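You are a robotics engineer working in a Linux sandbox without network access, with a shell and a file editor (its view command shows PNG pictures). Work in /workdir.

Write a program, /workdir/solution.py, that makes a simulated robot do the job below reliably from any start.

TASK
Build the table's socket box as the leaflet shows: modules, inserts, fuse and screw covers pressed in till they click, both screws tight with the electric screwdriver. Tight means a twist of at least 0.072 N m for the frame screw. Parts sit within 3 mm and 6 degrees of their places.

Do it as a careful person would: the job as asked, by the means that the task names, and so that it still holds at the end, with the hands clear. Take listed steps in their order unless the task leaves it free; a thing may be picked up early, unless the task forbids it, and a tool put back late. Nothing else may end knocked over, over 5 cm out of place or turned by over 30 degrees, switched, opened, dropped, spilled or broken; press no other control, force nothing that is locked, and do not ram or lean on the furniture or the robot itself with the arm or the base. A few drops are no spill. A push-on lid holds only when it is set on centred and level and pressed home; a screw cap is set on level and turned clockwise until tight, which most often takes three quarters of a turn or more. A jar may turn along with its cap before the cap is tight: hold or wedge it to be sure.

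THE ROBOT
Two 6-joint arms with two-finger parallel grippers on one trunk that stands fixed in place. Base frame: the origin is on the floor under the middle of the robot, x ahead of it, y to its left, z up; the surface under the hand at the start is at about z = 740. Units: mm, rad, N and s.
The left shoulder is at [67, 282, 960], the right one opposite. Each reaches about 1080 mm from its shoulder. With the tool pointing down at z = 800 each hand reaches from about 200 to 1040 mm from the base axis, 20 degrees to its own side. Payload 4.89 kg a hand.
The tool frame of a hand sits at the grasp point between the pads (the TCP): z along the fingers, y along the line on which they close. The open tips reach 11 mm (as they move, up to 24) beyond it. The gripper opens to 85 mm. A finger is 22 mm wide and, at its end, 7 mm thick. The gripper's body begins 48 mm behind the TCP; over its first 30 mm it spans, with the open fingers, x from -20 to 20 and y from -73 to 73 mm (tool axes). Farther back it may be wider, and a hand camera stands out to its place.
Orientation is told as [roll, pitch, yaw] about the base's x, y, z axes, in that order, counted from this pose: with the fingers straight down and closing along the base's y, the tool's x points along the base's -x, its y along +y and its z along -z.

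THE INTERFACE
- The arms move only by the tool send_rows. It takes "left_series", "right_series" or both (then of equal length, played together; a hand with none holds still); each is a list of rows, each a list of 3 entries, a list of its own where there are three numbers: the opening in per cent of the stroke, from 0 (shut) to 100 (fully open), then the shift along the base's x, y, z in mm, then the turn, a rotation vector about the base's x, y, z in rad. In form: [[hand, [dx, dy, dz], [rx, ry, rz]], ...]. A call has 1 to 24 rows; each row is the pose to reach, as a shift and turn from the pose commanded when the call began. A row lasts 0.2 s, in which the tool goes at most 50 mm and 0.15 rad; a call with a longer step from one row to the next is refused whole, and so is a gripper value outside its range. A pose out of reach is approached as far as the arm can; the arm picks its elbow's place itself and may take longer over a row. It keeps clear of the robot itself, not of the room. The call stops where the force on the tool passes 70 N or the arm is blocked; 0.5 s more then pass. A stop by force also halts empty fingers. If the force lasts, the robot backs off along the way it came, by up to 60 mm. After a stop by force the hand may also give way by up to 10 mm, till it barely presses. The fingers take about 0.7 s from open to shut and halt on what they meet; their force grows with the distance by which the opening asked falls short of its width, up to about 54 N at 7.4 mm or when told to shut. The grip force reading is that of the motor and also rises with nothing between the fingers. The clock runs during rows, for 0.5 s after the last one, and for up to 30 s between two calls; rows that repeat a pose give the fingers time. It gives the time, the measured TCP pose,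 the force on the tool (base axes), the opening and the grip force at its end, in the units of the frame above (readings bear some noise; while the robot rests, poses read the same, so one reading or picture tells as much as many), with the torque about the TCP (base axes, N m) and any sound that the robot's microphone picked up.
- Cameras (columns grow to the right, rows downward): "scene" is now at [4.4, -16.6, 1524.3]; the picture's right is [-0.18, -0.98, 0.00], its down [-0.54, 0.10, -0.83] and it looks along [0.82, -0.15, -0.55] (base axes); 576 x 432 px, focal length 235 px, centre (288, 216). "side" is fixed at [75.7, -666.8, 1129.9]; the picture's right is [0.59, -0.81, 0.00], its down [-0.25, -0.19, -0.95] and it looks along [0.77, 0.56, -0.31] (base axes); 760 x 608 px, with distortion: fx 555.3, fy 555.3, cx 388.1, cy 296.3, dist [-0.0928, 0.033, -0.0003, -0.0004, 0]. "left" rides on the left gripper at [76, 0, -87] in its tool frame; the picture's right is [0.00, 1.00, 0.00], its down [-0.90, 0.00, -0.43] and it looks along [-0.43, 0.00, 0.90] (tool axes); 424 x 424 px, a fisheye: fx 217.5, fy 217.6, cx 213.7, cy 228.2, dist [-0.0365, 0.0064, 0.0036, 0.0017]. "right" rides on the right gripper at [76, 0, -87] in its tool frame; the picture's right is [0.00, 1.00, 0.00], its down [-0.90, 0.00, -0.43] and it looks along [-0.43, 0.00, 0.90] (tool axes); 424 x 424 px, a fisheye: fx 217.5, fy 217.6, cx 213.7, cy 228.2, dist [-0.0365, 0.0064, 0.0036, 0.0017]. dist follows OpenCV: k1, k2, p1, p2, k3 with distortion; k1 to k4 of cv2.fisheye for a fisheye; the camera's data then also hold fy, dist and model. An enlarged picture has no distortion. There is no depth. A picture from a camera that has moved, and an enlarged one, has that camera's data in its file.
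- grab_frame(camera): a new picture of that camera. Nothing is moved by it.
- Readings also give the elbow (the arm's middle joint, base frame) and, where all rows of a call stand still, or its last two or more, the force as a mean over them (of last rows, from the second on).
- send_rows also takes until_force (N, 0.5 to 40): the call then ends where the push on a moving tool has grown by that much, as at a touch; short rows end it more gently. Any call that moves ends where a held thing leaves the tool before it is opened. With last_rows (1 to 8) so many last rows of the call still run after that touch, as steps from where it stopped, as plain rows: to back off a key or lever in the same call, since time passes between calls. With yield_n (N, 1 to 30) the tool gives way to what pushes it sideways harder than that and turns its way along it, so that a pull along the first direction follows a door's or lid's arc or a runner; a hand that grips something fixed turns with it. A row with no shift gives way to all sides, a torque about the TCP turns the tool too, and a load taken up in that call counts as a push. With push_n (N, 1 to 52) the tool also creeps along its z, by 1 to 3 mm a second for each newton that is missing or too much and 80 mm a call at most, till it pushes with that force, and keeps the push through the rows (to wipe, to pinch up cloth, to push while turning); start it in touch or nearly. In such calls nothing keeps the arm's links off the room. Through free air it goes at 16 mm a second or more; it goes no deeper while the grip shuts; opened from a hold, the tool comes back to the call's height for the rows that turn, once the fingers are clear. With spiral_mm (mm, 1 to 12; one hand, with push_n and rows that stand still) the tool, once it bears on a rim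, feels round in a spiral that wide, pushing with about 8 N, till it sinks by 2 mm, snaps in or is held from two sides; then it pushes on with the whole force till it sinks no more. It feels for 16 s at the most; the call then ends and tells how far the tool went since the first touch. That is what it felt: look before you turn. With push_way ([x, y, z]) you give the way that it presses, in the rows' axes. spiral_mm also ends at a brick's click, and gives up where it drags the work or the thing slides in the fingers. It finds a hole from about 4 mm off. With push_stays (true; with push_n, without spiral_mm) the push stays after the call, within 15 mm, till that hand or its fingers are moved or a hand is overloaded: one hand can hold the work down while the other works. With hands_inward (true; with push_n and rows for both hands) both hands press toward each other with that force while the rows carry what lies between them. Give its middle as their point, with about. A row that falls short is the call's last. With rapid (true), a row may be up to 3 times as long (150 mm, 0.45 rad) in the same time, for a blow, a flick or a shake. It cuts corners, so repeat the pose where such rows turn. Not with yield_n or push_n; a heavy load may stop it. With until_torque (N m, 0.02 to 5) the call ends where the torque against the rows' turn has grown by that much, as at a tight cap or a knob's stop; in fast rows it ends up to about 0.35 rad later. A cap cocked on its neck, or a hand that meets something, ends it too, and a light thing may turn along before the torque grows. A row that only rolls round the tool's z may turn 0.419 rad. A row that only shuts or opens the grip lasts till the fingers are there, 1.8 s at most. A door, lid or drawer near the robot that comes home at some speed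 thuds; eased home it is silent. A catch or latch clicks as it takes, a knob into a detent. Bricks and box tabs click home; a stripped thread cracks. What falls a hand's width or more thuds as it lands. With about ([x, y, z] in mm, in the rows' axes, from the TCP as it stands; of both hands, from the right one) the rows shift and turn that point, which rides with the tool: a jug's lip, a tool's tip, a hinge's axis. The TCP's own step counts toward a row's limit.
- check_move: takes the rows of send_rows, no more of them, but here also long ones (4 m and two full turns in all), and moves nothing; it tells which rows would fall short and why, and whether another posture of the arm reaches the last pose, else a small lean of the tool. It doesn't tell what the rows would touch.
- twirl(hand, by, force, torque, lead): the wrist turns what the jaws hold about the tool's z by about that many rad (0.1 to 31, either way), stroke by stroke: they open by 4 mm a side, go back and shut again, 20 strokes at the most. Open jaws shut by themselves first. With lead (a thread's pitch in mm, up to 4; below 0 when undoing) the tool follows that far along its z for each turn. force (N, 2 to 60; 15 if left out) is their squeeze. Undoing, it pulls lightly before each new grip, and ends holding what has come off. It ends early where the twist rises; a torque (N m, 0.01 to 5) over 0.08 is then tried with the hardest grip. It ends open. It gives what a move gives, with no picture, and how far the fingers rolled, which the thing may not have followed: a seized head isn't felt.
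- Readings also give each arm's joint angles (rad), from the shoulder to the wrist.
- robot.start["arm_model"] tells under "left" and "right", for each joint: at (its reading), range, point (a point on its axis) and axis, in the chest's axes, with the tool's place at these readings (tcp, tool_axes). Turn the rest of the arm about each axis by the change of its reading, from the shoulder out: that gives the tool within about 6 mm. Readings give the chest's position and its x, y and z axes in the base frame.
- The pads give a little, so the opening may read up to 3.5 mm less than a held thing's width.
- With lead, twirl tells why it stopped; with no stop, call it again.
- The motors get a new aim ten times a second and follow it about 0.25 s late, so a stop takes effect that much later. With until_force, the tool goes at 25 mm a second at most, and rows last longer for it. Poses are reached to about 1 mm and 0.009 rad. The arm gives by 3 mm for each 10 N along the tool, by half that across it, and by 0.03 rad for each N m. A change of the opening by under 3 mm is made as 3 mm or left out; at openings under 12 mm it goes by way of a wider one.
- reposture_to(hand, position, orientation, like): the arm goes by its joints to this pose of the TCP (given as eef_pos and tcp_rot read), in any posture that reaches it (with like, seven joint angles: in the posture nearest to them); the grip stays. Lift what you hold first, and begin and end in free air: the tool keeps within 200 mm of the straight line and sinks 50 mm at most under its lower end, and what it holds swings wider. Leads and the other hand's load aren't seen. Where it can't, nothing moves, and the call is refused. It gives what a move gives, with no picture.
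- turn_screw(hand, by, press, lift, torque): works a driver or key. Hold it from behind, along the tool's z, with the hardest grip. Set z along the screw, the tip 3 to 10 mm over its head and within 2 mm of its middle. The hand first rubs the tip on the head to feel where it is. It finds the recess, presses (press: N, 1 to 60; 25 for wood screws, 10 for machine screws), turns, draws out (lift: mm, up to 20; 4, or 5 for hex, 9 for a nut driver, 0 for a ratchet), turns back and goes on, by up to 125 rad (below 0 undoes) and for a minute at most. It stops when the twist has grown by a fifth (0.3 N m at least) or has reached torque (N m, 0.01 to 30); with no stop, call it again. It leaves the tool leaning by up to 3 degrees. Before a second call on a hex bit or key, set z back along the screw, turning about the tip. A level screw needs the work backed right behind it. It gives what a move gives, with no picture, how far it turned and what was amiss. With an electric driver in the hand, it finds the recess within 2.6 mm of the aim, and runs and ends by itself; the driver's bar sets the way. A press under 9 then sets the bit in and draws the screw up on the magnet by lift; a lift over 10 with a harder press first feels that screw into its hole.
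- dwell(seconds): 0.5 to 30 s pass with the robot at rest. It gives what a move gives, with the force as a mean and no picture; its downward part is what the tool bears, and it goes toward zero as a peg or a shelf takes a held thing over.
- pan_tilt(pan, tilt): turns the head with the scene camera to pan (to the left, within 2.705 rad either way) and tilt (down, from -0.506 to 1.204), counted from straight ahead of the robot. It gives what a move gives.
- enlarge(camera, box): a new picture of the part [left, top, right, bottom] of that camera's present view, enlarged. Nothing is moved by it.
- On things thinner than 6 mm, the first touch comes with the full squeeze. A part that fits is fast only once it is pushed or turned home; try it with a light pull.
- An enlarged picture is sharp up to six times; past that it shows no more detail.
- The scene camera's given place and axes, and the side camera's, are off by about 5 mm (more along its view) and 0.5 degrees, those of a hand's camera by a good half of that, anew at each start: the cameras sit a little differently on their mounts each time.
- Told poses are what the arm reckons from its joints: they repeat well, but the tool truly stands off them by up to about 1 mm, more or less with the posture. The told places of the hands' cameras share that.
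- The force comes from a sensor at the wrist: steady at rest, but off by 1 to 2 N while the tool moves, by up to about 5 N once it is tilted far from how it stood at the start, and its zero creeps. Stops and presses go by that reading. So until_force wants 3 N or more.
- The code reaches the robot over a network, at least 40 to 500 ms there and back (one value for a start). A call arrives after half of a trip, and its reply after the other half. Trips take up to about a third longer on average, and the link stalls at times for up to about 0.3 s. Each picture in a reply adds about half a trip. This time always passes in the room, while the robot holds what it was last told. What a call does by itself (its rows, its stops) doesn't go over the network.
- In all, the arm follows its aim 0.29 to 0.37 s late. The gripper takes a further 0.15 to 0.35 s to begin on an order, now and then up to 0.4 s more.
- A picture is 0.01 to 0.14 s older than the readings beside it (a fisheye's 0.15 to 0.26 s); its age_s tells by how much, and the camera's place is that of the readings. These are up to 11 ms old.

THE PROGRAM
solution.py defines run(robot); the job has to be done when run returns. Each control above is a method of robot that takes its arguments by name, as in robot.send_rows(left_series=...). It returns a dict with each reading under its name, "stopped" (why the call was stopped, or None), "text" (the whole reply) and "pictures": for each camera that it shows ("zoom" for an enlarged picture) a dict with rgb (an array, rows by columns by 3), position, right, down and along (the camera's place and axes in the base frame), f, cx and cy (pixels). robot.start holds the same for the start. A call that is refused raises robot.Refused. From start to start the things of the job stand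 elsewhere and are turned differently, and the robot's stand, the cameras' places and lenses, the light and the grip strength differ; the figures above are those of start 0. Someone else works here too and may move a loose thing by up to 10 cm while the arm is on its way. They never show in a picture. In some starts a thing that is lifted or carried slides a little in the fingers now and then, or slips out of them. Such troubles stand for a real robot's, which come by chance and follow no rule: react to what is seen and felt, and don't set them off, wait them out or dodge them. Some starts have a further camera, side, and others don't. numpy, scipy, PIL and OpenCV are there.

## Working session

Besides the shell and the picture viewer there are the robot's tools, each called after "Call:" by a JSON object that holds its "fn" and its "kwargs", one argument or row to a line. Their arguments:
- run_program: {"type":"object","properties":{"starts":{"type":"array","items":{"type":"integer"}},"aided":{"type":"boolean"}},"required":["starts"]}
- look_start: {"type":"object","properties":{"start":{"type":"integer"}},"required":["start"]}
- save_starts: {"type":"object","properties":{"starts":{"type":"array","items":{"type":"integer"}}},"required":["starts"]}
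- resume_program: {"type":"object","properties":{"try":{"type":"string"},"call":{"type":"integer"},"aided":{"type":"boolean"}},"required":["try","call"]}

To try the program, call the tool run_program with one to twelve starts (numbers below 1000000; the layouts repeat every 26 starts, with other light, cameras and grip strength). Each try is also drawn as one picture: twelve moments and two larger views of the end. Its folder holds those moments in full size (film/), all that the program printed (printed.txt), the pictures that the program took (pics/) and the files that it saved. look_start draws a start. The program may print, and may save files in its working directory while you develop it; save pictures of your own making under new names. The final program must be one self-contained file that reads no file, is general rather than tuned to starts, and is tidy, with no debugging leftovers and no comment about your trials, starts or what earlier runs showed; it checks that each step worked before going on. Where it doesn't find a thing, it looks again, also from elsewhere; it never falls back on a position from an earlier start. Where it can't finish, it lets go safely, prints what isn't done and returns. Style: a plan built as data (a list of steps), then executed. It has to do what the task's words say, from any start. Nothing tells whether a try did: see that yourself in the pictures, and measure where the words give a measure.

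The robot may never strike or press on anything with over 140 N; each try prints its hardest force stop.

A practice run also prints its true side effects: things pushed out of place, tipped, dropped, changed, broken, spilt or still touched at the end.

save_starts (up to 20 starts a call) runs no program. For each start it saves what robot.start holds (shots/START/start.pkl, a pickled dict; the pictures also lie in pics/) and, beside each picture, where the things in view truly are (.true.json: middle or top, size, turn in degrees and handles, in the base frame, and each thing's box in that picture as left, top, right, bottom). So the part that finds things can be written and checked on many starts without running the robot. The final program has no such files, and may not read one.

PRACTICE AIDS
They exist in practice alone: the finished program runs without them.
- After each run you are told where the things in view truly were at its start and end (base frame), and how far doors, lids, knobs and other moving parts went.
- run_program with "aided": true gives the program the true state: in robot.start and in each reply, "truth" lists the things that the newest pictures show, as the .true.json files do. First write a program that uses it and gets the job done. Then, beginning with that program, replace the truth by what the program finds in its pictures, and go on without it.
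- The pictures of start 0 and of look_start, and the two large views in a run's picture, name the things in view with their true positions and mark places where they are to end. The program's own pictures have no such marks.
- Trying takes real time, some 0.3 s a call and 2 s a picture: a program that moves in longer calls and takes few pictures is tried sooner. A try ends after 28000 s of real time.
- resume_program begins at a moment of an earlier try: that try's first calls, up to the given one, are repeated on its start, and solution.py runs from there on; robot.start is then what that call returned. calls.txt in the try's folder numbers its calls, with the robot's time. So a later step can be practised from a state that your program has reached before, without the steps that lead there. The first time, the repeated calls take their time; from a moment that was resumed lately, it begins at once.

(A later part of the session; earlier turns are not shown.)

```bash
cd /workdir; ls runs/099_start132/pics runs/100_start132/pics | grep png; python3 - <<'E'
import cv2,glob,numpy as np
fs=sorted(glob.glob('/workdir/runs/099_start132/pics/*.png'))[1:]+sorted(glob.glob('/workdir/runs/100_start132/pics/*.png'))[-1:]
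cv2.imwrite('/workdir/pics/m.png',np.hstack([cv2.resize(cv2.imread(f),(330,330))[::-1,::-1] for f in fs]))
E
sed -n '/^class View/,/^def firmness/p;/^def colour_share/,/^def locate_held/p' src/40*
```

```text
717_zoom.png
719_zoom.png
721_zoom.png
723_zoom.png
719_zoom.png
723_zoom.png
727_zoom.png
731_zoom.png
734_zoom.png
736_zoom.png
class View:
    """A picture together with what stands in the way in it."""

    def __init__(self, picture, others=Boxes()):
        self.picture = picture
        self.blockers = (others + hand_boxes(picture.opening).moved(picture.tool)).grown(0.5)

    def _shown(self, shape, place, local, normals):
        """Which of these surface points of the placed shape are in sight."""
        points, eye = apply(place, local), self.picture.eye
        shown = self.picture.inside(self.picture.project(points))
        blockers = self.blockers.near(np.vstack([points[shown], eye]), 0)
        shown[shown] = ~(shape.boxes.grown(-0.2).hide((local + 0.4 * normals)[shown], point_of(inverse(place), eye))
                         | blockers.hide(points[shown], eye))
        return shown

    def outline(self, shape, place):
        """The shape's visible edges: their points, their normals in the picture, their weights."""
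        centres, ways, first, second, radius, clear = np.split(shape.edges, (3, 6, 9, 12, 13), 1)
        sight = unit(point_of(inverse(place), self.picture.eye) - centres)
        a, b = (first * sight).sum(1, keepdims=True), (second * sight).sum(1, keepdims=True)
        crease = (a > 0) & (b > 0)
        normals = unit(np.where(crease, first + second, first * abs(b) + second * abs(a)))
        weights = np.where(crease, clear * (np.minimum(a, b) > 0.12), 1.0 * ((a > 0) | (b > 0)))[:, 0]
        keep = (weights > 0.05) & (np.abs((ways * sight).sum(1)) < 0.95)
        local = centres + radius * normals
        keep[keep] = self._shown(shape, place, local[keep], (normals * (1 + radius))[keep])
        points = apply(place, local[keep])
        along = unit(self.picture.project(points + ways[keep] @ place[:3, :3].T) - self.picture.project(points))
        return points, along[:, ::-1] * (1, -1), weights[keep]

    def spots(self, shape, place):
        """The shape's visible spots of colour."""
        local, normals = shape.spots[:, :3], shape.spots[:, 3:]
        keep = (unit(point_of(inverse(place), self.picture.eye) - local) * normals).sum(1) > 0.3
        keep[keep] = self._shown(shape, place, local[keep], normals[keep])
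        return apply(place, local[keep]), shape.colours[keep]

    def tells(self, shape, place):
        """For each of the shape's visible tells, how well it has its colour."""
        eye = point_of(inverse(place), self.picture.eye)
        return [look_up(colour_map(self.picture, colour)[None], 0, self.picture.project(point_of(place, point)))
                for point, normal, colour in shape.tells
                if unit(eye - point) @ normal > 0.25 and self._shown(shape, place, point[None], normal[None])[0]]

    def edge_offsets(self, pixels, across, reach):
        """How far along `across` the nearest good edge lies from each pixel, and how clear it is."""
        if "smooth" not in self.picture.cache:
            self.picture.cache["smooth"] = cv2.GaussianBlur(np.float32(self.picture.rgb), (0, 0), 0.7)
        offsets = np.arange(-math.ceil(reach) - 2, math.ceil(reach) + 2.1, 0.5)
        lines = pixels[:, None] + offsets[:, None] * across[:, None]
        along = (across[:, ::-1] * (1, -1))[:, None]
        profile = sum(sample(self.picture.cache["smooth"], lines + k * along) for k in (-2, 0, 2)) / 3
        slope = np.linalg.norm(profile[:, 4:] - profile[:, :-4], axis=2)
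        contrast = slope / (profile[:, 2:-2].mean(2) + 40)
        offsets = offsets[2:-2]
        peak = np.zeros(slope.shape, bool)
        peak[:, 1:-1] = (slope[:, 1:-1] >= slope[:, :-2]) & (slope[:, 1:-1] > slope[:, 2:])
        clarity = peak * contrast ** 2 / (contrast ** 2 + 0.09 ** 2)
        best = (clarity * contrast ** 0.3 * np.exp(-(offsets / reach) ** 2))[:, 1:-1].argmax(1) + 1
        rows = np.arange(len(pixels))
        before, top, after = (slope[rows, best + k] for k in (-1, 0, 1))
        fraction = np.clip(0.5 * (after - before) / np.maximum(2 * top - before - after, 1e-6), -1, 1)
        return offsets[best] + 0.5 * fraction, clarity[rows, best]


def firmness(axis, slide, spin, lift, lean):
def colour_share(sights, place, only=None):
    """The share of the shape's visible spots (or of those of one colour) that look as they should."""
    found = [np.zeros(0)]
    for view, shape in sights:
        points, names = view.spots(shape, place)
        for name in set(names) & {only} if only else set(names):
            pixels = view.picture.project(points[names == name])
            found.append(look_up(colour_map(view.picture, name)[None], 0, pixels))
    found = np.concatenate(found)
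    return found.sum() / (len(found) + 0.5)


def locate(shape, guess, views, reach, swing, axis=Z, lift=1.0, lean=0.005):
    """Finds a shape that may be `reach` mm and `swing` rad from the guess, square to the axis.

    Gives its pose, and a score from 0 to 1 for how well the pictures bear it out.
    """
    sights = [(view, shape) for view in views]
    points = np.vstack([view.outline(shape, guess)[0] for view in views] + [np.zeros((0, 3))])
    if len(points) < 10:
        return guess, 0.0
    middle = points.mean(0)
    size = np.linalg.norm(np.cross(points - middle, axis), axis=1).mean() * 1.3
    finest = 1.5 / max(view.picture.scale(middle) for view in views)
    first = unit(np.cross(axis, guess[:3, np.abs(axis @ guess[:3, :3]).argmin()]))
    place, step = guess, max(reach / 8, finest, size * swing / 40)
    while True:
        angles = grid([[1]], min(swing, math.pi), 1.5 * step / size)
        places = [twisted(place, np.concatenate([np.zeros(3), angle * axis]), middle) for angle in angles]
        place = search(sights, places, grid([first, np.cross(axis, first)], reach, step), step)
        if step < 2.5 * finest:
            break
        reach, swing, step = 1.5 * step, min(swing, 2 * step / size), max(step / 3, finest)
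    prior = firmness(axis, 3.0, 3.0 / size, min(lift, shape.size / 80), min(lean, 0.6 / shape.size))
    place, support = fit(sights, place, prior)
    glare = 0.4 if finest < 0.5 else 0.0        # from close by, glare may wash out a thing's colour
    return place, math.sqrt(support * max(colour_share(sights, place), glare))


def settle(shape, place, level, views):
    """The best pose of a long shape near this height; its edges fit nearly as well a little nearer or farther off."""
    sights, prior = [(view, shape) for view in views], firmness(Z, 3, 0.05, 0.3, 0.6 / shape.size)
    sight = unit(sum((view.outline(shape, place)[0] - view.picture.eye).sum(0) for view in views))
    fits = [fit(sights, shifted(place, step * sight), prior, expected=pose([*place[:2, 3], level], place[:3, :3]))
            for step in (0, -2.5, 2.5)]
    best, support = max(fits[1:], key=lambda found: found[1])
    return best if support > fits[0][1] + 0.02 else fits[0][0]


def recognise(kind, shape, guesses, views, reach, before, trust=0.0):
    """Tells which way round a thing lies, near one of the guesses; the first counts `trust` more.

    Gives its pose, its score, and how sure that way is: by its lead over the next best, and by its tells.
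    Of ways that look the same, the one that is nearest to its pose `before` is taken.
    """
    def apart(a, b):
        return min(gap(twin, b)[1] for twin in a @ alike)

    laden = len(shape.edges) > len(kind.shape.edges)
    ways, alike = [], kind.alike()[:1 if laden else None]
    for guess in guesses:
        found, _ = locate(shape, guess, views, reach, kind.swing(guess))
        for quarter in range(4):
            place = twisted(found, quarter * math.pi / 2 * np.eye(6)[5], point_of(found, shape.middle))
            if all(apart(place, other) > 0.3 for *_, other in ways):
                place, _ = locate(shape, place, views, 2, 0.02)
                fits = [(view, *locate(shape, place, [view], 1.5, 0.01)) for view in views]
                score = np.mean([score for _, _, score in fits if score] or 0)
                tells = [match - 0.5 for view, seen, _ in fits for match in view.tells(kind.shape, seen)]
                weight = 20 * score + 7 * sum(tells) / (len(tells) + 2) - 0.2 * apart(place, before)
                ways.append((weight + trust * (guess is guesses[0]), score, 10 * np.mean(tells or 1), place))
    ways.sort(key=lambda way: -way[0])
    if DEBUG: print([(round(w, 1), round(s, 2), round(math.degrees(apart(p, DEBUG[0])))) for w, s, _, p in ways[:4]])  # dev
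    weight, score, telling, place = ways[0]
    twins = place @ alike[:None if kind.symmetry else 1]
    return min(twins, key=lambda twin: gap(twin, before)[1]), score, min(weight - (ways + [(0,)])[1][0], telling)


def locate_held(shape, guess, views):
```

View /workdir/pics/m.png

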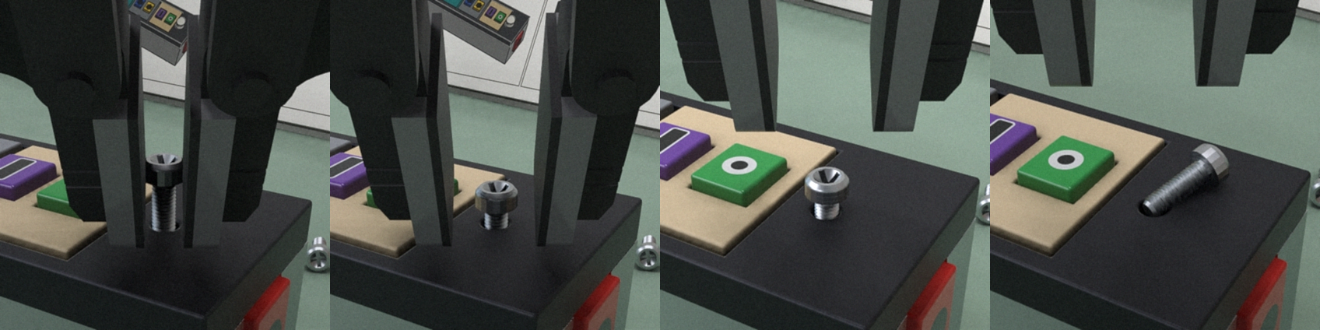

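```bash
cd /workdir; wc -l src/*; cat src/70_skills*
```

```text
    71 src/05_dev.py
    93 src/10_geometry.py
   244 src/20_robot.py
   213 src/30_shapes.py
   298 src/35_parts.py
   499 src/40_vision.py
   101 src/50_motion.py
   292 src/55_bench.py
   249 src/60_grasp.py
   584 src/70_skills.py
    81 src/80_plan.py
  2725 total


# ----------------------------------------------------------------------------
# Handling: taking things, setting them down and lining them up
# ----------------------------------------------------------------------------

HOVER = 6.0     # how high a part waits over its place while the camera lines it up


def highest(boxes):
    return boxes.corners()[..., 2].max()


def grips(opening, width):
    """Whether the fingers have shut on something of this width."""
    return abs(opening + 0.3 - width) < 1.2 + 0.02 * width


def photos_of(arm, thing, point, radius):
    """Pictures of a thing at the hand: of what lies round this point of it, or if it is large, of all that shows."""
    if thing.kind.shape.size < 100:
        return [arm.photo(point_of(thing.place, point), radius)]
    return [arm.photo(point_of(arm.tool, (x, 0, 25)), 70) for x in (0, 85)]


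def take(bench, thing, move):
    """Takes the thing in the planned grasp and lifts it clear."""
    arm, grasp, shape = bench.arms[move.side], move.grasp, thing.kind.shape
    thing.put(move.source, thing.base)
    tool = thing.place @ grasp.tools
    thing.tried.append(tool)
    hover = highest(bench.whole(thing).boxes.moved(thing.place)) + HOVER - balls_floor(tool, grasp_balls(grasp.widths))
    bench.spread(arm, grasp.widths + SPARE)
    bench.travel(arm, shifted(tool, hover * Z))
    bench.confirm(thing, photos_of(arm, thing, shape.middle, shape.size / 2 + 8))
    tool = thing.place @ grasp.tools
    arm.reach(shifted(tool, hover * Z))
    floor = balls_floor(tool, hand_balls(grasp.widths + SPARE)) - TABLE
    met = arm.touch(hover + (floor + 6) * (floor < 5), force=4)
    note(f"  take: touched {met and round(met + floor - tool[2, 3], 1)} floor {floor:.1f} force {arm.force.round(0)}", 2)
    if floor < 5 and met and abs(met + floor - tool[2, 3]) < 2:     # so near the table, its touch tells the height best
        thing.put(shifted(thing.place, (met + floor - tool[2, 3]) * Z))
        arm.reach(thing.place @ grasp.tools)
    elif met or floor < 5:
        thing.upset = True
        raise Trouble(f"the fingers did not get down to the {thing.name}")
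    width = arm.grip(0)
    note(f"  take: width {width:.1f} force {arm.force.round(0)} seat {(inverse(arm.tool) @ thing.place - inverse(grasp.tools))[:3, 3].round(1)}", 2)
    if not (grips(width, grasp.widths) or move.rough and width > 2):
        thing.upset = True
        arm.grip(grasp.widths + SPARE)
        raise Trouble(f"the fingers missed the {thing.name}")
    lift = 10 + (thing.kind.sink if thing.base else 0)
    thing.base, thing.seat, thing.lodged, thing.ground, arm.held = arm, inverse(grasp.tools), False, TABLE, thing
    arm.rise(lift, 5)


def see_held(bench, arm, pictures):
    """Finds how the held thing sits between the fingers, in which it may have slid."""
    thing = arm.held
    shape, views, before = bench.whole(thing), [View(picture, bench.boxes(thing)) for picture in pictures], thing.place
    place, support = locate_held(shape, before, views)
    note(f"  #{shot(f'held {thing.name} {support:.2f}', views[-1], shape, before, place)} held {support:.2f} {((place - before)[:3, 3] @ arm.tool[:3, :3]).round(1)} {np.degrees(turn_vector(place[:3, :3] @ before[:3, :3].T) @ arm.tool[:3, 1]):.1f} {true_of(arm, thing, place)}", 1 + (support > thing.kind.seen + 0.1 and gap(place, before)[0] < 1.5))
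    if support < thing.kind.seen - 0.15:
        raise Trouble(f"the {thing.name} does not show between the fingers")
    thing.put(place, arm)


def let_go(bench, arm, base=None):
    thing, balls = arm.held, grasp_balls(round(arm.opening))
    thing.put(thing.place, base)
    arm.held = None
    arm.grip(arm.opening + SPARE)
    arm.rise(highest(bench.whole(thing).boxes.moved(thing.place)) + 2 * HOVER - balls_floor(arm.tool, balls))


def set_down(bench, arm, target):
    """Stands the held thing on the table."""
    thing, over, shape = arm.held, shifted(target, 10 * Z), arm.held.kind.shape
    bench.travel(arm, over @ inverse(thing.seat))
    with suppress(Trouble):
        see_held(bench, arm, photos_of(arm, thing, shape.middle, shape.size / 2 + 10))
    arm.reach(over @ inverse(thing.seat), 5)
    touched = arm.feel(balls_floor(arm.tool, hand_balls(round(arm.opening))) - TABLE + 6, 1.2)
    note(f"  set down {touched} {thing.place[2, 3] - target[2, 3]:.1f}", 2)
    if not touched:
        raise Trouble(f"the {thing.name} did not come down on the table")
    let_go(bench, arm)
    thing.put(thing.kind.rested(thing.place))


def shove(bench, thing):
    """Pushes a thing that lies too near others into the open, with shut fingers; False if no hand gets behind it."""
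    boxes, balls, body = bench.boxes(thing), hand_balls(0), thing.kind.shape.boxes.moved(thing.place).points(8)
    middle, slack, best = body.mean(0), 3 + 3 * thing.upset, (np.inf, None)
    for way in heading(np.radians(np.arange(0, 360, 15))):
        path = np.arange(0, 200, 10)[:, None] * way
        passing = boxes.distance(body + path[:, None]).min(1)
        path = path[np.minimum.accumulate(passing) > min(passing[0], 3) - 1.5]
        room = (np.minimum(boxes.distance(middle + path + 20 * Z), bench.top.inland(middle + path))
                - 20 * remoteness(thing, shifted(thing.place, path)))
        steps = np.argmax(room - 0.15 * path @ way - 999 * (path @ way < 15))
        axes = leanings()[np.abs(np.sin(2 * np.arccos((leanings()[:, :, 1] @ way).clip(-1, 1)))) < 0.1]
        hands = balls[:, :3] @ axes.swapaxes(1, 2)
        floors = (hands[..., 2] - balls[:, 3]).min(1)
        low = hands[..., 2] - balls[:, 3] - floors[:, None] < body[:, 2].max() - TABLE
        back = np.where(low, hands @ way + balls[:, 3], -99).max(1) + ((middle - body) @ way).max() + slack
        aside = np.cross(way, Z)
        tools = pose(middle * (1, 1, 0) + (TABLE + 1.5 - floors)[:, None] * Z - back[:, None] * way
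                     - (tip_length(0) * axes[:, :, 2] @ aside)[:, None] * aside, axes)
        for side in SIDES if steps > 1 else ():
            costs = pose_costs(side, shifted(tools, path[:steps + 1, None]), balls, boxes).max(0)
            costs += (0.15 * path[steps] @ way - room[steps]) / 20
            best = min(best, (costs.min(), (side, tools[costs.argmin()], path[steps])), key=lambda pair: pair[0])
    if best[1] is None:
        return False
    side, tool, shift = best[1]
    note(f"shove {thing.name} {side} {shift.round(0)} cost {best[0]:.2f}")
    arm, hover = bench.arms[side], body[:, 2].max() - TABLE + HOVER
    bench.spread(arm, 0)
    bench.travel(arm, shifted(tool, hover * Z))
    if arm.touch(hover + 8, force=4) is None or arm.tool[2, 3] > tool[2, 3] + 1:
        raise Trouble(f"the fingers did not get down beside the {thing.name}")
    arm.rise(1)
    arm.line(shifted(arm.aim, shift + slack * unit(shift)), 5, until_force=10)
    thing.put(shifted(thing.place, (arm.tool - tool)[:3, 3] * (1, 1, 0) - slack * unit(shift)))
    thing.upset, thing.last = True, None
    arm.reach(shifted(arm.aim, -3 * unit(shift)))
    arm.rise(hover + HOVER)
    return True


def unprop(bench, frame):
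    """Lets down a frame that leans on the housing: the finger tips in a mains socket draw that away from it."""
    housing, socket = bench["housing"], bench["mains 2"]
    way = np.sign((housing.place - frame.place)[:3, 3] @ housing.place[:3, 1]) * housing.place[:3, 1]
    arm, tool = finger_on(bench, socket, socket.kind.tops[0] + 2 * Z)
    bench.spread(arm, 0)
    bench.travel(arm, shifted(tool, 25 * Z))
    if not arm.feel(25):
        arm.line(shifted(arm.aim, 55 * way), 4, until_force=15)
        arm.reach(shifted(arm.aim, -6 * way))
    arm.rise(40)
    frame.lose()
    housing.lose()
    bench.survey()


def fetch(bench, thing, seat, base=None):
    """Gets the thing into a hand that can bring it to this seat on the base, or on the table.

    Gives that arm, and the seat as it is best turned for it.
    """
    if isinstance(thing.base, Arm):
        return thing.base, seat
    for attempt in range(6):
        known, goal = thing.base is not None or bench.inspect(thing), seat if base is None else base.place @ seat
        halt = thing.upset and attempt == 0 and (thing.lodged or thing.place[2, 2] < 0.9)     # for a look in the open
        move = (known and (plan_move(bench, thing, goal, 0, halt) or plan_move(bench, thing, goal, FALL))
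                or (known or thing.ground > TABLE) and plan_tow(bench, thing))
        if not move:
            if thing.name == "frame" and thing.lodged:
                unprop(bench, thing)
            elif not shove(bench, thing):
                make_room(bench, thing)
            continue
        note(f"{thing.name}: {describe(move)}")
        arm = bench.arms[move.side]
        take(bench, thing, move)
        if move.arrives:
            return arm, seat @ inverse(goal) @ move.target
        set_down(bench, arm, move.target)
        thing.upset |= move.rough
    raise Trouble(f"the {thing.name} can't be brought to its place")


def relocate(bench, thing, limit=900, kept=Boxes()):
    """Sets the thing down in a roomy place within this stretch, clear of what is kept; False if that can't be done.

    Small things make way for a large one.
    """
    shape, ways = thing.kind.shape, laid_along(thing, thing.kind.rests[:1], np.arange(-2, 3) * 0.1)
    small = [other for other in bench.movable() if other.kind.shape.size < 100 < shape.size]
    places, room = free_places(bench.top, thing.kind, ways, bench.boxes(thing, *small) + kept)
    crowding = [shape.boxes.distance(point_of(inverse(places), other.place[:3, 3])) < other.kind.shape.size / 2 + 15
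                for other in small]
    spare = limit - stretch_for(thing, places)
    one_sided = (thing.name == "housing") & (np.abs(places[..., 1, 3]) > 150)      # both arms work on it
    unfit = (room < 10) | (spare < 15) | one_sided
    costs = (np.maximum(70 - spare, 0) + 2 * np.maximum(35 - room, 0) + np.where(unfit, np.inf, 0)
             + 40 * sum(crowding) + 0.3 * np.linalg.norm((places - thing.place)[..., :3, 3], axis=-1))
    best = np.unravel_index(costs.argmin(), costs.shape)
    note(f"relocate {thing.name} {stretch_for(thing, thing.place):.0f} > {stretch_for(thing, places[best]):.0f} at {places[best][:2, 3]} cost {costs.min():.0f} {[other.name for other, where in zip(small, crowding) if where[best]]}")
    possible = np.isfinite(costs[best]) and all(relocate(bench, other, kept=shape.boxes.moved(places[best]))
                                                for other, where in zip(small, crowding) if where[best])
    if not (possible and plan_move(bench, thing, places[best])):
        return False
    set_down(bench, *fetch(bench, thing, places[best]))
    return True


def make_room(bench, thing):
    """Takes away the nearest thing that keeps the hands from this one."""
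    body = thing.kind.shape.boxes.moved(thing.place)
    distances = {other: other.kind.shape.boxes.moved(other.place).distance(body.points()).min()
                 for other in bench.movable() if other is not thing}
    near = [other for other in sorted(distances, key=distances.get) if distances[other] < 50]
    if not any(relocate(bench, other, kept=body.grown(40)) for other in near):
        thing.upset = True
        raise Trouble(f"no hand gets at the {thing.name}")


def bring_near(bench, thing, limit):
    """Stands the thing upright where no arm has to stretch farther than the limit for it, unless it stands so."""
    if not bench.inspect(thing) or stretch_for(thing, thing.place) > limit or thing.place[2, 2] < 0.9:
        relocate(bench, thing, limit)
        if not bench.inspect(thing) or thing.place[2, 2] < 0.9:
            raise Trouble(f"the {thing.name} does not stand upright")


def choose_place(bench, housing):
    bring_near(bench, housing, 965)


def line_up(bench, arm, base, seat):
    """Holds the thing at this seat on the base, by what the hand's camera shows of both."""
    thing, root, shape = arm.held, base.root, arm.held.kind.shape
    bench.travel(arm, base.place @ seat @ inverse(thing.seat))
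    for _ in range(4):
        pictures = photos_of(arm, thing, -thing.kind.height(UPRIGHT) * Z, shape.size / 2 + 22)
        see_held(bench, arm, pictures)
        if np.mean(View(pictures[0], bench.boxes(thing)).tells(shape, thing.place) or 1) < thing.kind.told:
            thing.upset = True
            raise Trouble(f"the {thing.name} is held the wrong way round")
        bench.confirm(root, pictures, 4.0)
        if base is not root:
            sights = [(View(pictures[0], bench.boxes(base)), bench.whole(base))]
            place, _ = fit(sights, base.place, firmness(Z, 0.3, 0.5 / base.kind.shape.size, 0.05, 0.001), (5, 3, 2))
            note(f"  base {_:.2f} {(place - base.place)[:3, 3].round(1)}", 2)
            base.put(place, base.base)
        distance, angle = gap(base.place @ seat, thing.place)
        note(f"  line up {(base.place @ seat - thing.place)[:3, 3].round(2)} {angle:.3f}", 2)
        arm.reach(base.place @ seat @ inverse(thing.seat))
        if distance < 1.5 and angle < 0.02:
            return


def aim_bit(bench, arm, base, seat):
    """Holds the driver at this seat on the base. Its body hides the bit from the hand's camera,
    so a touch beside the place tells the bit's height, and the head's camera the rest."""
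    driver, root, ground, target = arm.held, base.root, base.base or base, base.place @ seat
    aside = math.copysign(13, (inverse(ground.place) @ target)[0, 3]) * ground.place[:3, 0]
    bench.travel(arm, shifted(target, aside + HOVER * Z) @ inverse(driver.seat))
    if arm.touch(35) is None:
        raise Trouble(f"the bit does not meet the {ground.name}")
    error = highest(ground.kind.shape.boxes) - (inverse(ground.place) @ driver.place)[2, 3]
    note(f"  bit height {error:.1f}")
    driver.put(shifted(driver.place, error * Z), arm)
    arm.reach(shifted(target, aside) @ inverse(driver.seat))
    arm.reach(target @ inverse(driver.seat))
    picture = bench.head.photo(target[:3, 3] + 20 * Z, arm)
    view = View(picture, bench.boxes(root))
    place, score = locate(bench.whole(root), root.place, [view], 24, 0.02, lift=0.1)
    note(f"  #{shot(f'head {root.name} {score:.2f}', view, bench.whole(root), root.place, place)} head {root.name} {score:.2f} {(place - root.place)[:3, 3].round(1)}", 1 + (score > 0.6))
    picture.place = shifted(picture.place, (target - place @ inverse(root.place) @ target)[:3, 3])
    place, support = locate(driver.kind.shape, driver.place, [View(picture)], 10, 0, lift=0.1)
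    note(f"  #{shot(f'head driver {support:.2f}', View(picture), driver.kind.shape, driver.place, place)} head driver {support:.2f} {(place - driver.place)[:3, 3].round(1)} {(1000 * turn_vector(place[:3, :3] @ driver.place[:3, :3].T)).round(0)}", 1)
< truncated lines 281-306 >
....base is base and not thing.lodged:
        return
    thing.upset |= thing.lodged
    arm, seat = fetch(bench, thing, shifted(seat, (kind.sink - kind.guided) * Z), base)
    seat = shifted(seat, (kind.guided - kind.sink) * Z)
    (find_hole if thing.name == "driver" else line_up)(bench, arm, base, shifted(seat, (kind.sink + HOVER) * Z))

    def sunk():
        return kind.sink - (inverse(base.place @ seat) @ thing.place)[2, 3]

    depths = np.arange(1, kind.sink - sunk() + 2, 0.5)
    way_in = shifted(arm.tool, -depths[:, None] * Z)
    room = clearance(arm.side, way_in, grasp_balls(round(arm.opening)), bench.boxes(thing))
    deepest = sunk() + depths[np.argmax(np.append(room, 0) < 1) - 1]
    arm.heard, thing.clicked = "", False
    arm.feel(deepest - sunk())
    note(f"  in: touched {bool(arm.stopped)} sunk {sunk():.1f} of {deepest:.1f} force {arm.force.round(0)} {arm.heard}")
    if kind.springs and sunk() < 0:     # of so shallow a hole, the rim is better felt than seen
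        base.root.put(shifted(base.root.place, min(-sunk(), 2.5) * Z))
    for feeling in ({}, {"spiral_mm": 3}, {"spiral_mm": 6}):
        before = -np.inf
        while before + 1 < sunk() < kind.sure + 1 and not thing.listen(arm):
            before = sunk()
            was = arm.tool  # dev
            arm.push(8, **feeling)
            note(f"  push {feeling.get('spiral_mm', 0)}: sunk {sunk():.1f} moved {(arm.tool - was)[:3, 3].round(1)} {(arm.stopped or '')[30:60]} {arm.heard}")
    entered = kind.sure < sunk() < kind.sink + 6
    if kind.springs:
        for force in itertools.takewhile(lambda _: not thing.listen(arm), (20, 30, 40)):
            arm.push(force)
            note(f"  push hard {force}: sunk {sunk():.1f} {arm.force} {arm.heard}")
        arm.push(3)     # takes the load off again
    if not (thing.listen(arm) or entered):
        raise Trouble(f"the {thing.name} does not go in")
    standing = shifted(seat, (kind.sink - sunk()) * Z)
    base.root.put(shifted(base.root.place, (thing.place - base.place @ standing)[:3, 3] * (1, 1, 0)))
    let_go(bench, arm, base)
    thing.listen(arm)
    thing.seat = standing if kind.tops else seat


def finger_on(bench, thing, point):
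    """An arm and its pose for pressing with the finger tips on this point of the thing."""
    balls, axes = hand_balls(thing.kind.pressing), thing.place[:3, :3] @ leanings()
    tips = balls[:28, :3] @ axes.swapaxes(1, 2)
    low = tips[..., 2] < tips[..., 2].min(1, keepdims=True) + 0.5
    touch = (tips * low[..., None]).sum(1) / low.sum(1)[:, None] - 1.5 * Z
    tools = pose(point_of(thing.place, point) - touch, axes)
    square = np.abs(leanings()[:, :2, 1]).max(1) > 0.99
    costs = {arm: pose_costs(side, shifted(tools, 2.5 * Z), balls, bench.boxes(), 2) + np.where(square, 0, np.inf)
             + 0.1 * arm.parked + 0.05 * np.abs(Posture(side, tools).roll - Posture(side, arm.aim).roll)
             for side, arm in bench.arms.items()}
    arm = min(costs, key=lambda arm: costs[arm].min())
    if not np.isfinite(costs[arm].min()):
        raise Trouble(f"no finger gets to the {thing.name}")
    return arm, tools[costs[arm].argmin()]


def press(bench, thing, seat):
    """Presses the thing home with the finger tips, ever harder, till it clicks or is down."""
    kind, standing = thing.kind, thing.seat[2, 3] - seat[2, 3]
    home = shifted(thing.seat, -standing * Z)
    for point in kind.tops:
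        thing.seat = home
        arm, tool = finger_on(bench, thing, point)
        thing.seat = shifted(home, standing * Z)
        over = highest(kind.shape.boxes) - point[2] + kind.sink + HOVER
        bench.spread(arm, kind.pressing)
        bench.travel(arm, shifted(tool, over * Z))
        arm.heard = ""
        touched = arm.feel(over + 6)
        height, force = arm.tool[2, 3] - tool[2, 3], 0  # dev
        first = height  # dev
        height = arm.tool[2, 3] - tool[2, 3]
        for force in (20, 30, 40, 52) if touched and height < max(standing, 0) + 4 else ():
            arm.push(force)
            height = arm.tool[2, 3] - tool[2, 3]
            note(f"    {force} N {height:.1f} {arm.heard}", 2)
            if height < 1.5 and (thing.listen(arm) or not kind.clicks):
                break
        note(f"  press {arm.side} lean {np.degrees(np.arccos(min(1, -tool[2, 2]))):.0f}: first {first:.1f}, at {touched and force} N {height:.1f} {arm.force.round(0)} {arm.heard}")
        arm.reach(shifted(tool, over * Z))
        thing.listen(arm)
        if not touched:
            thing.lose()
            raise Trouble(f"the {thing.name} is not in its place")
        if height > 2.2 or kind.clicks and not thing.clicked:
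            thing.seat = shifted(home, height / len(kind.tops) * Z)
            thing.lodged, thing.upset = height > kind.sink / 2, False
            raise Trouble(f"the {thing.name} does not go home")
    thing.seat = home


def fit_in(bench, thing, base, seat):
    put_in(bench, thing, base, seat)
    press(bench, thing, seat)


def rub(arm, angle):
    """Presses hard, and then rubs lightly to and fro in several directions, beginning with this one."""
    for force in (25, 45, 8):
        arm.push(force)
    for way in heading(angle + np.array([0, 2, 1, 3]) * math.pi / 4):
        strokes = [shifted(arm.aim, 1.5 * k * way) for k in (1, 2, 2, 1, 0, -1, -2, -2, -1, 0)]
        arm.send(strokes, push_n=8, push_way=[0, 0, -1])


def fit_cover(bench, cover, base, seat):
    """Puts a cover on, and presses it till it has clicked and a further press shows that it stays so.

    One that is a little off centre pops up again, unless it is rubbed into place.
    """
    put_in(bench, cover, base, seat)
    cover.seat = pose(seat[:3, 3], cover.seat[:3, :3])
    arm, tool = finger_on(bench, cover, cover.kind.tops[0])
    above = shifted(tool, (cover.kind.sink + HOVER) * Z)
    bench.spread(arm, 0)
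    bench.travel(arm, above)
    for attempt in range(8):
        arm.heard = ""
        if not arm.feel(cover.kind.sink + 2 * HOVER):
            cover.lose()
            raise Trouble(f"the {cover.name} is not in its place")
        first = arm.tool[2, 3] - tool[2, 3]  # dev
        if arm.tool[2, 3] > tool[2, 3] + cover.kind.sink + 2:
            break
        if attempt and not cover.clicked:
            rub(arm, attempt)
        for force in (25, 52, 20, 3):       # up to the full force, and gently off again
            arm.push(force)
        then = arm.tool[2, 3] - tool[2, 3]  # dev
        arm.reach(above)
        note(f"  cover {arm.side} first {first:.1f} then {then:.1f} {arm.heard.replace('heard:', '')}")
        if cover.listen(arm) and "snap" not in arm.heard:
            return
    cover.lodged = True
    raise Trouble(f"the {cover.name} does not stay on")


def nip(bench, insert):
    """Takes an insert that lies loose in a pocket by its top edge, with the finger tips on the carrier's face.

    Gives the arm, and how far the insert stood out of the pocket.
    """
    carrier, options = insert.base, []
    spot, rim = insert.seat[:3, 3] * (1, 1, 0), carrier.kind.tops[0]
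    for side, hold, sign in itertools.product(SIDES, insert.kind.holds[:2], (1, -1)):
        seat = pose(spot + rim + tip_length(hold.width) * Z, tool_axes(sign * hold.closing, -Z))
        tool = shifted(carrier.place @ seat, 3 * Z)
        cost = pose_costs(side, tool[None], grasp_balls(hold.width), bench.boxes(insert))[0]
        options.append((cost + 0.2 * hold.closing[0] + 0.2 * bench.arms[side].parked, side, hold.width, seat))
    cost, side, width, seat = min(options, key=lambda option: option[0])
    if not np.isfinite(cost):
        raise Trouble(f"no hand gets at the {insert.name}")
    arm, over = bench.arms[side], max(insert.seat[2, 3] + insert.kind.tops[0][2] - rim[2], CATCH) + HOVER
    bench.spread(arm, 0)
    bench.travel(arm, shifted(carrier.place @ seat, over * Z))
    insert.seat = pose(spot + rim + CATCH * Z - insert.kind.tops[0], insert.seat[:3, :3])
    bench.confirm(carrier, photos_of(arm, carrier, rim, 40))
    for _ in range(3):
        levels = []
        for opening in (0, width + 5):
            arm.reach(shifted(carrier.place @ seat, over * Z))
            arm.grip(opening)
            levels.append((arm.touch(over + 5, 1.0) or np.nan) - tip_length(arm.opening))
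        height, over = levels[0] - levels[1], CATCH + HOVER
        note(f"  nip {side} w{width} stands {height:.2f} face {levels[1] - point_of(carrier.place, rim)[2]:.1f}")
        if not height > 1.5:
            insert.lose()
            raise Trouble(f"the {insert.name} is not in the {carrier.name}")
        if grips(arm.grip(0), width):
            insert.put(arm.tool @ inverse(seat) @ shifted(insert.seat, (height - CATCH) * Z), arm)
            arm.held = insert
            if arm.line(shifted(arm.aim, (insert.kind.sink + HOVER) * Z), 4) and grips(arm.opening, width):
                return arm, height
            insert.base, insert.seat, arm.held = carrier, pose(spot + rim + CATCH * Z - insert.kind.tops[0]), None
            arm.grip(width + 5)
    raise Trouble(f"the {insert.name} does not come out of the {carrier.name}")


def find_left_pocket(bench, carrier):
    """Tells the carrier's pockets apart, which look alike: an insert comes to rest higher in its own, on the catch."""
    insert = bench[LEFT_INSERTS[carrier.name]]
    if insert.base is not carrier:
        bring_near(bench, carrier, 905)
    put_in(bench, insert, carrier, pose((-POCKET_X, 0, 12)))
    arm, height = nip(bench, insert)
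    carrier.put(carrier.place @ carrier.kind.alike()[int(height < CATCH)])
    carrier.keyed = 0.2 < abs(height - CATCH) < 1.5
    set_down(bench, arm, nearest_stop(bench, arm))
    if not carrier.keyed:
        raise Trouble(f"the pockets of the {carrier.name} can't be told apart")


def fit_carrier(bench, carrier, base, seat):
    if not carrier.keyed:
        find_left_pocket(bench, carrier)
    fit_in(bench, carrier, base, seat)


def driver_over(screw):
    """The driver's poses over the screw's head, at every heading."""
    return pose(point_of(screw.place, (SCREW_TOP + HOVER) * Z)) @ screw.kind.alike()


def take_driver(bench, driver):
    """Takes the driver from its stand, in a grasp with which the arm gets to both screws."""
    grasps, boxes = grasps_of(driver.kind), bench.boxes(driver)
    stages = [driver.place[None], shifted(driver.place, driver.kind.sink * Z)[None]]
    stages += [driver_over(bench[name]) for name in ("screw 1", "screw 2")]
    costs = {side: 4 * grasps.costs + repeats(driver, driver.place @ grasps.tools)
             + sum(grasp_costs(side, places, grasps, boxes).min(0) for places in stages) for side in SIDES}
    side = min(costs, key=lambda side: costs[side].min())
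    if not np.isfinite(costs[side].min()):
        raise Trouble("no arm gets both to the driver and to the screws")
    move = Move(side, grasps[costs[side].argmin()], driver.place, driver.place, True, costs[side].min())
    note(f"driver: {describe(move)}")
    take(bench, driver, move)


def draw_out(arm, free_force, free_torque):
    """Lifts the bit out of a screw. The twist that is left clamps it, so the hand yields to that and pulls lightly."""
    lowest = arm.tool[2, 3]
    for k in range(30):
        pull, twist = (free_force - arm.force)[2], (arm.torque - free_torque)[2]
        note(f"    draw {arm.tool[2, 3] - lowest:.1f} pull {pull:.1f} twist {twist:.2f}", 2)
        if arm.tool[2, 3] > lowest + RECESS and pull < 2.5:
            return
        lift, spin = np.clip(0.45 * (4.5 + k / 10 - pull), -1, 5), np.clip(0.025 * twist, -0.008, 0.008)
        arm.line(twisted(arm.aim, np.concatenate([lift * Z, spin * Z]), arm.aim[:3, 3]))
    raise Trouble("the bit sticks in the screw")


def tighten(bench, screw, base, seat):
    """Presses the driver's bit into the screw. That starts the motor, and its clutch clicks once the screw is tight."""
    driver = bench["driver"]
    put_in(bench, screw, base, shifted(seat, THREAD * Z))       # in case that it has fallen out
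    if not isinstance(driver.base, Arm):
        take_driver(bench, driver)
    arm, places = driver.base, driver_over(screw)
    tools = places @ inverse(driver.seat)
    costs = (pose_costs(arm.side, tools, grasp_balls(round(arm.opening)), bench.boxes(driver))
             + 0.1 * np.abs(Posture(arm.side, tools).roll - Posture(arm.side, arm.aim).roll))
    hover = inverse(screw.place) @ places[costs.argmin()]
    aim_bit(bench, arm, screw, hover)
    spots = grid([X, Y], 10, 0.5)       # where the recess may be; the head's camera tells least about the way ahead
    odds = prior = np.exp(-((spots / (4, 2.5, 1)) ** 2).sum(1) / 2) + 0.005
    for _ in range(14):
        nudge = max(spots, key=lambda spot: odds @ (np.linalg.norm(spots - spot, axis=1) < 2.05))
        over = shifted(screw.place @ hover, nudge)
        arm.reach(over @ inverse(driver.seat))
        arm.heard, free = "", (arm.force, arm.torque)
        arm.touch(HOVER + 13, 0.8)
        offset = driver.place[:3, 3] - point_of(screw.place, SCREW_TOP * Z)
        away, depth = np.linalg.norm((spots - offset)[:, :2], axis=1), -offset[2]
        for _ in range(5 if 1 < depth < 7.3 else 0):
            arm.push(12, rows=8)
            if "click" in arm.heard:
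                break
        height = driver.place[2, 3] - point_of(base.place @ seat, (SCREW_TOP - RECESS) * Z)[2]
        note(f"  tighten nudge {nudge[:2]} at {offset[:2].round(1)} depth {depth:.1f} height {height:.1f} {arm.heard} {arm.force}")
        odds = odds * np.where(away > 4.3 if depth > 3.5 else (away > 1.8) & (away < 6), 1, 0.04)
        if depth < -1.2:        # the driver has slid down between the fingers
            driver.put(shifted(driver.place, depth * Z), arm)
            odds = prior
        draw_out(arm, *free)
        arm.reach(over @ inverse(driver.seat))
        if "click" in arm.heard and abs(height) < 2.5:
            screw.seat = shifted(screw.seat, (seat - screw.seat)[2, 3] * Z)
            return
        if depth > 11:
            screw.lose()
            raise Trouble(f"the {screw.name} is not in its hole")
    raise Trouble(f"the {screw.name} does not tighten")


def empty_hand(bench, arm):
    """Lifts the hand out of a trouble, and puts down what it still holds."""
    for rank in range(4):
        thing = arm.held
        if thing and arm.grip(0) < min(hold.width for hold in thing.kind.holds) / 2:
            arm.held = None
            thing.lose()
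        with suppress(Trouble):
            arm.rise(30 if arm.tool[2, 3] < TABLE + 150 else 0)
            if arm.held is bench["driver"]:
                put_in(bench, arm.held, bench["stand"], DRIVER_SEAT)
            elif arm.held:
                set_down(bench, arm, nearest_stop(bench, arm, rank))
        if not arm.held:
            return
    raise Trouble(f"the {arm.held.name} can't be put down")
```

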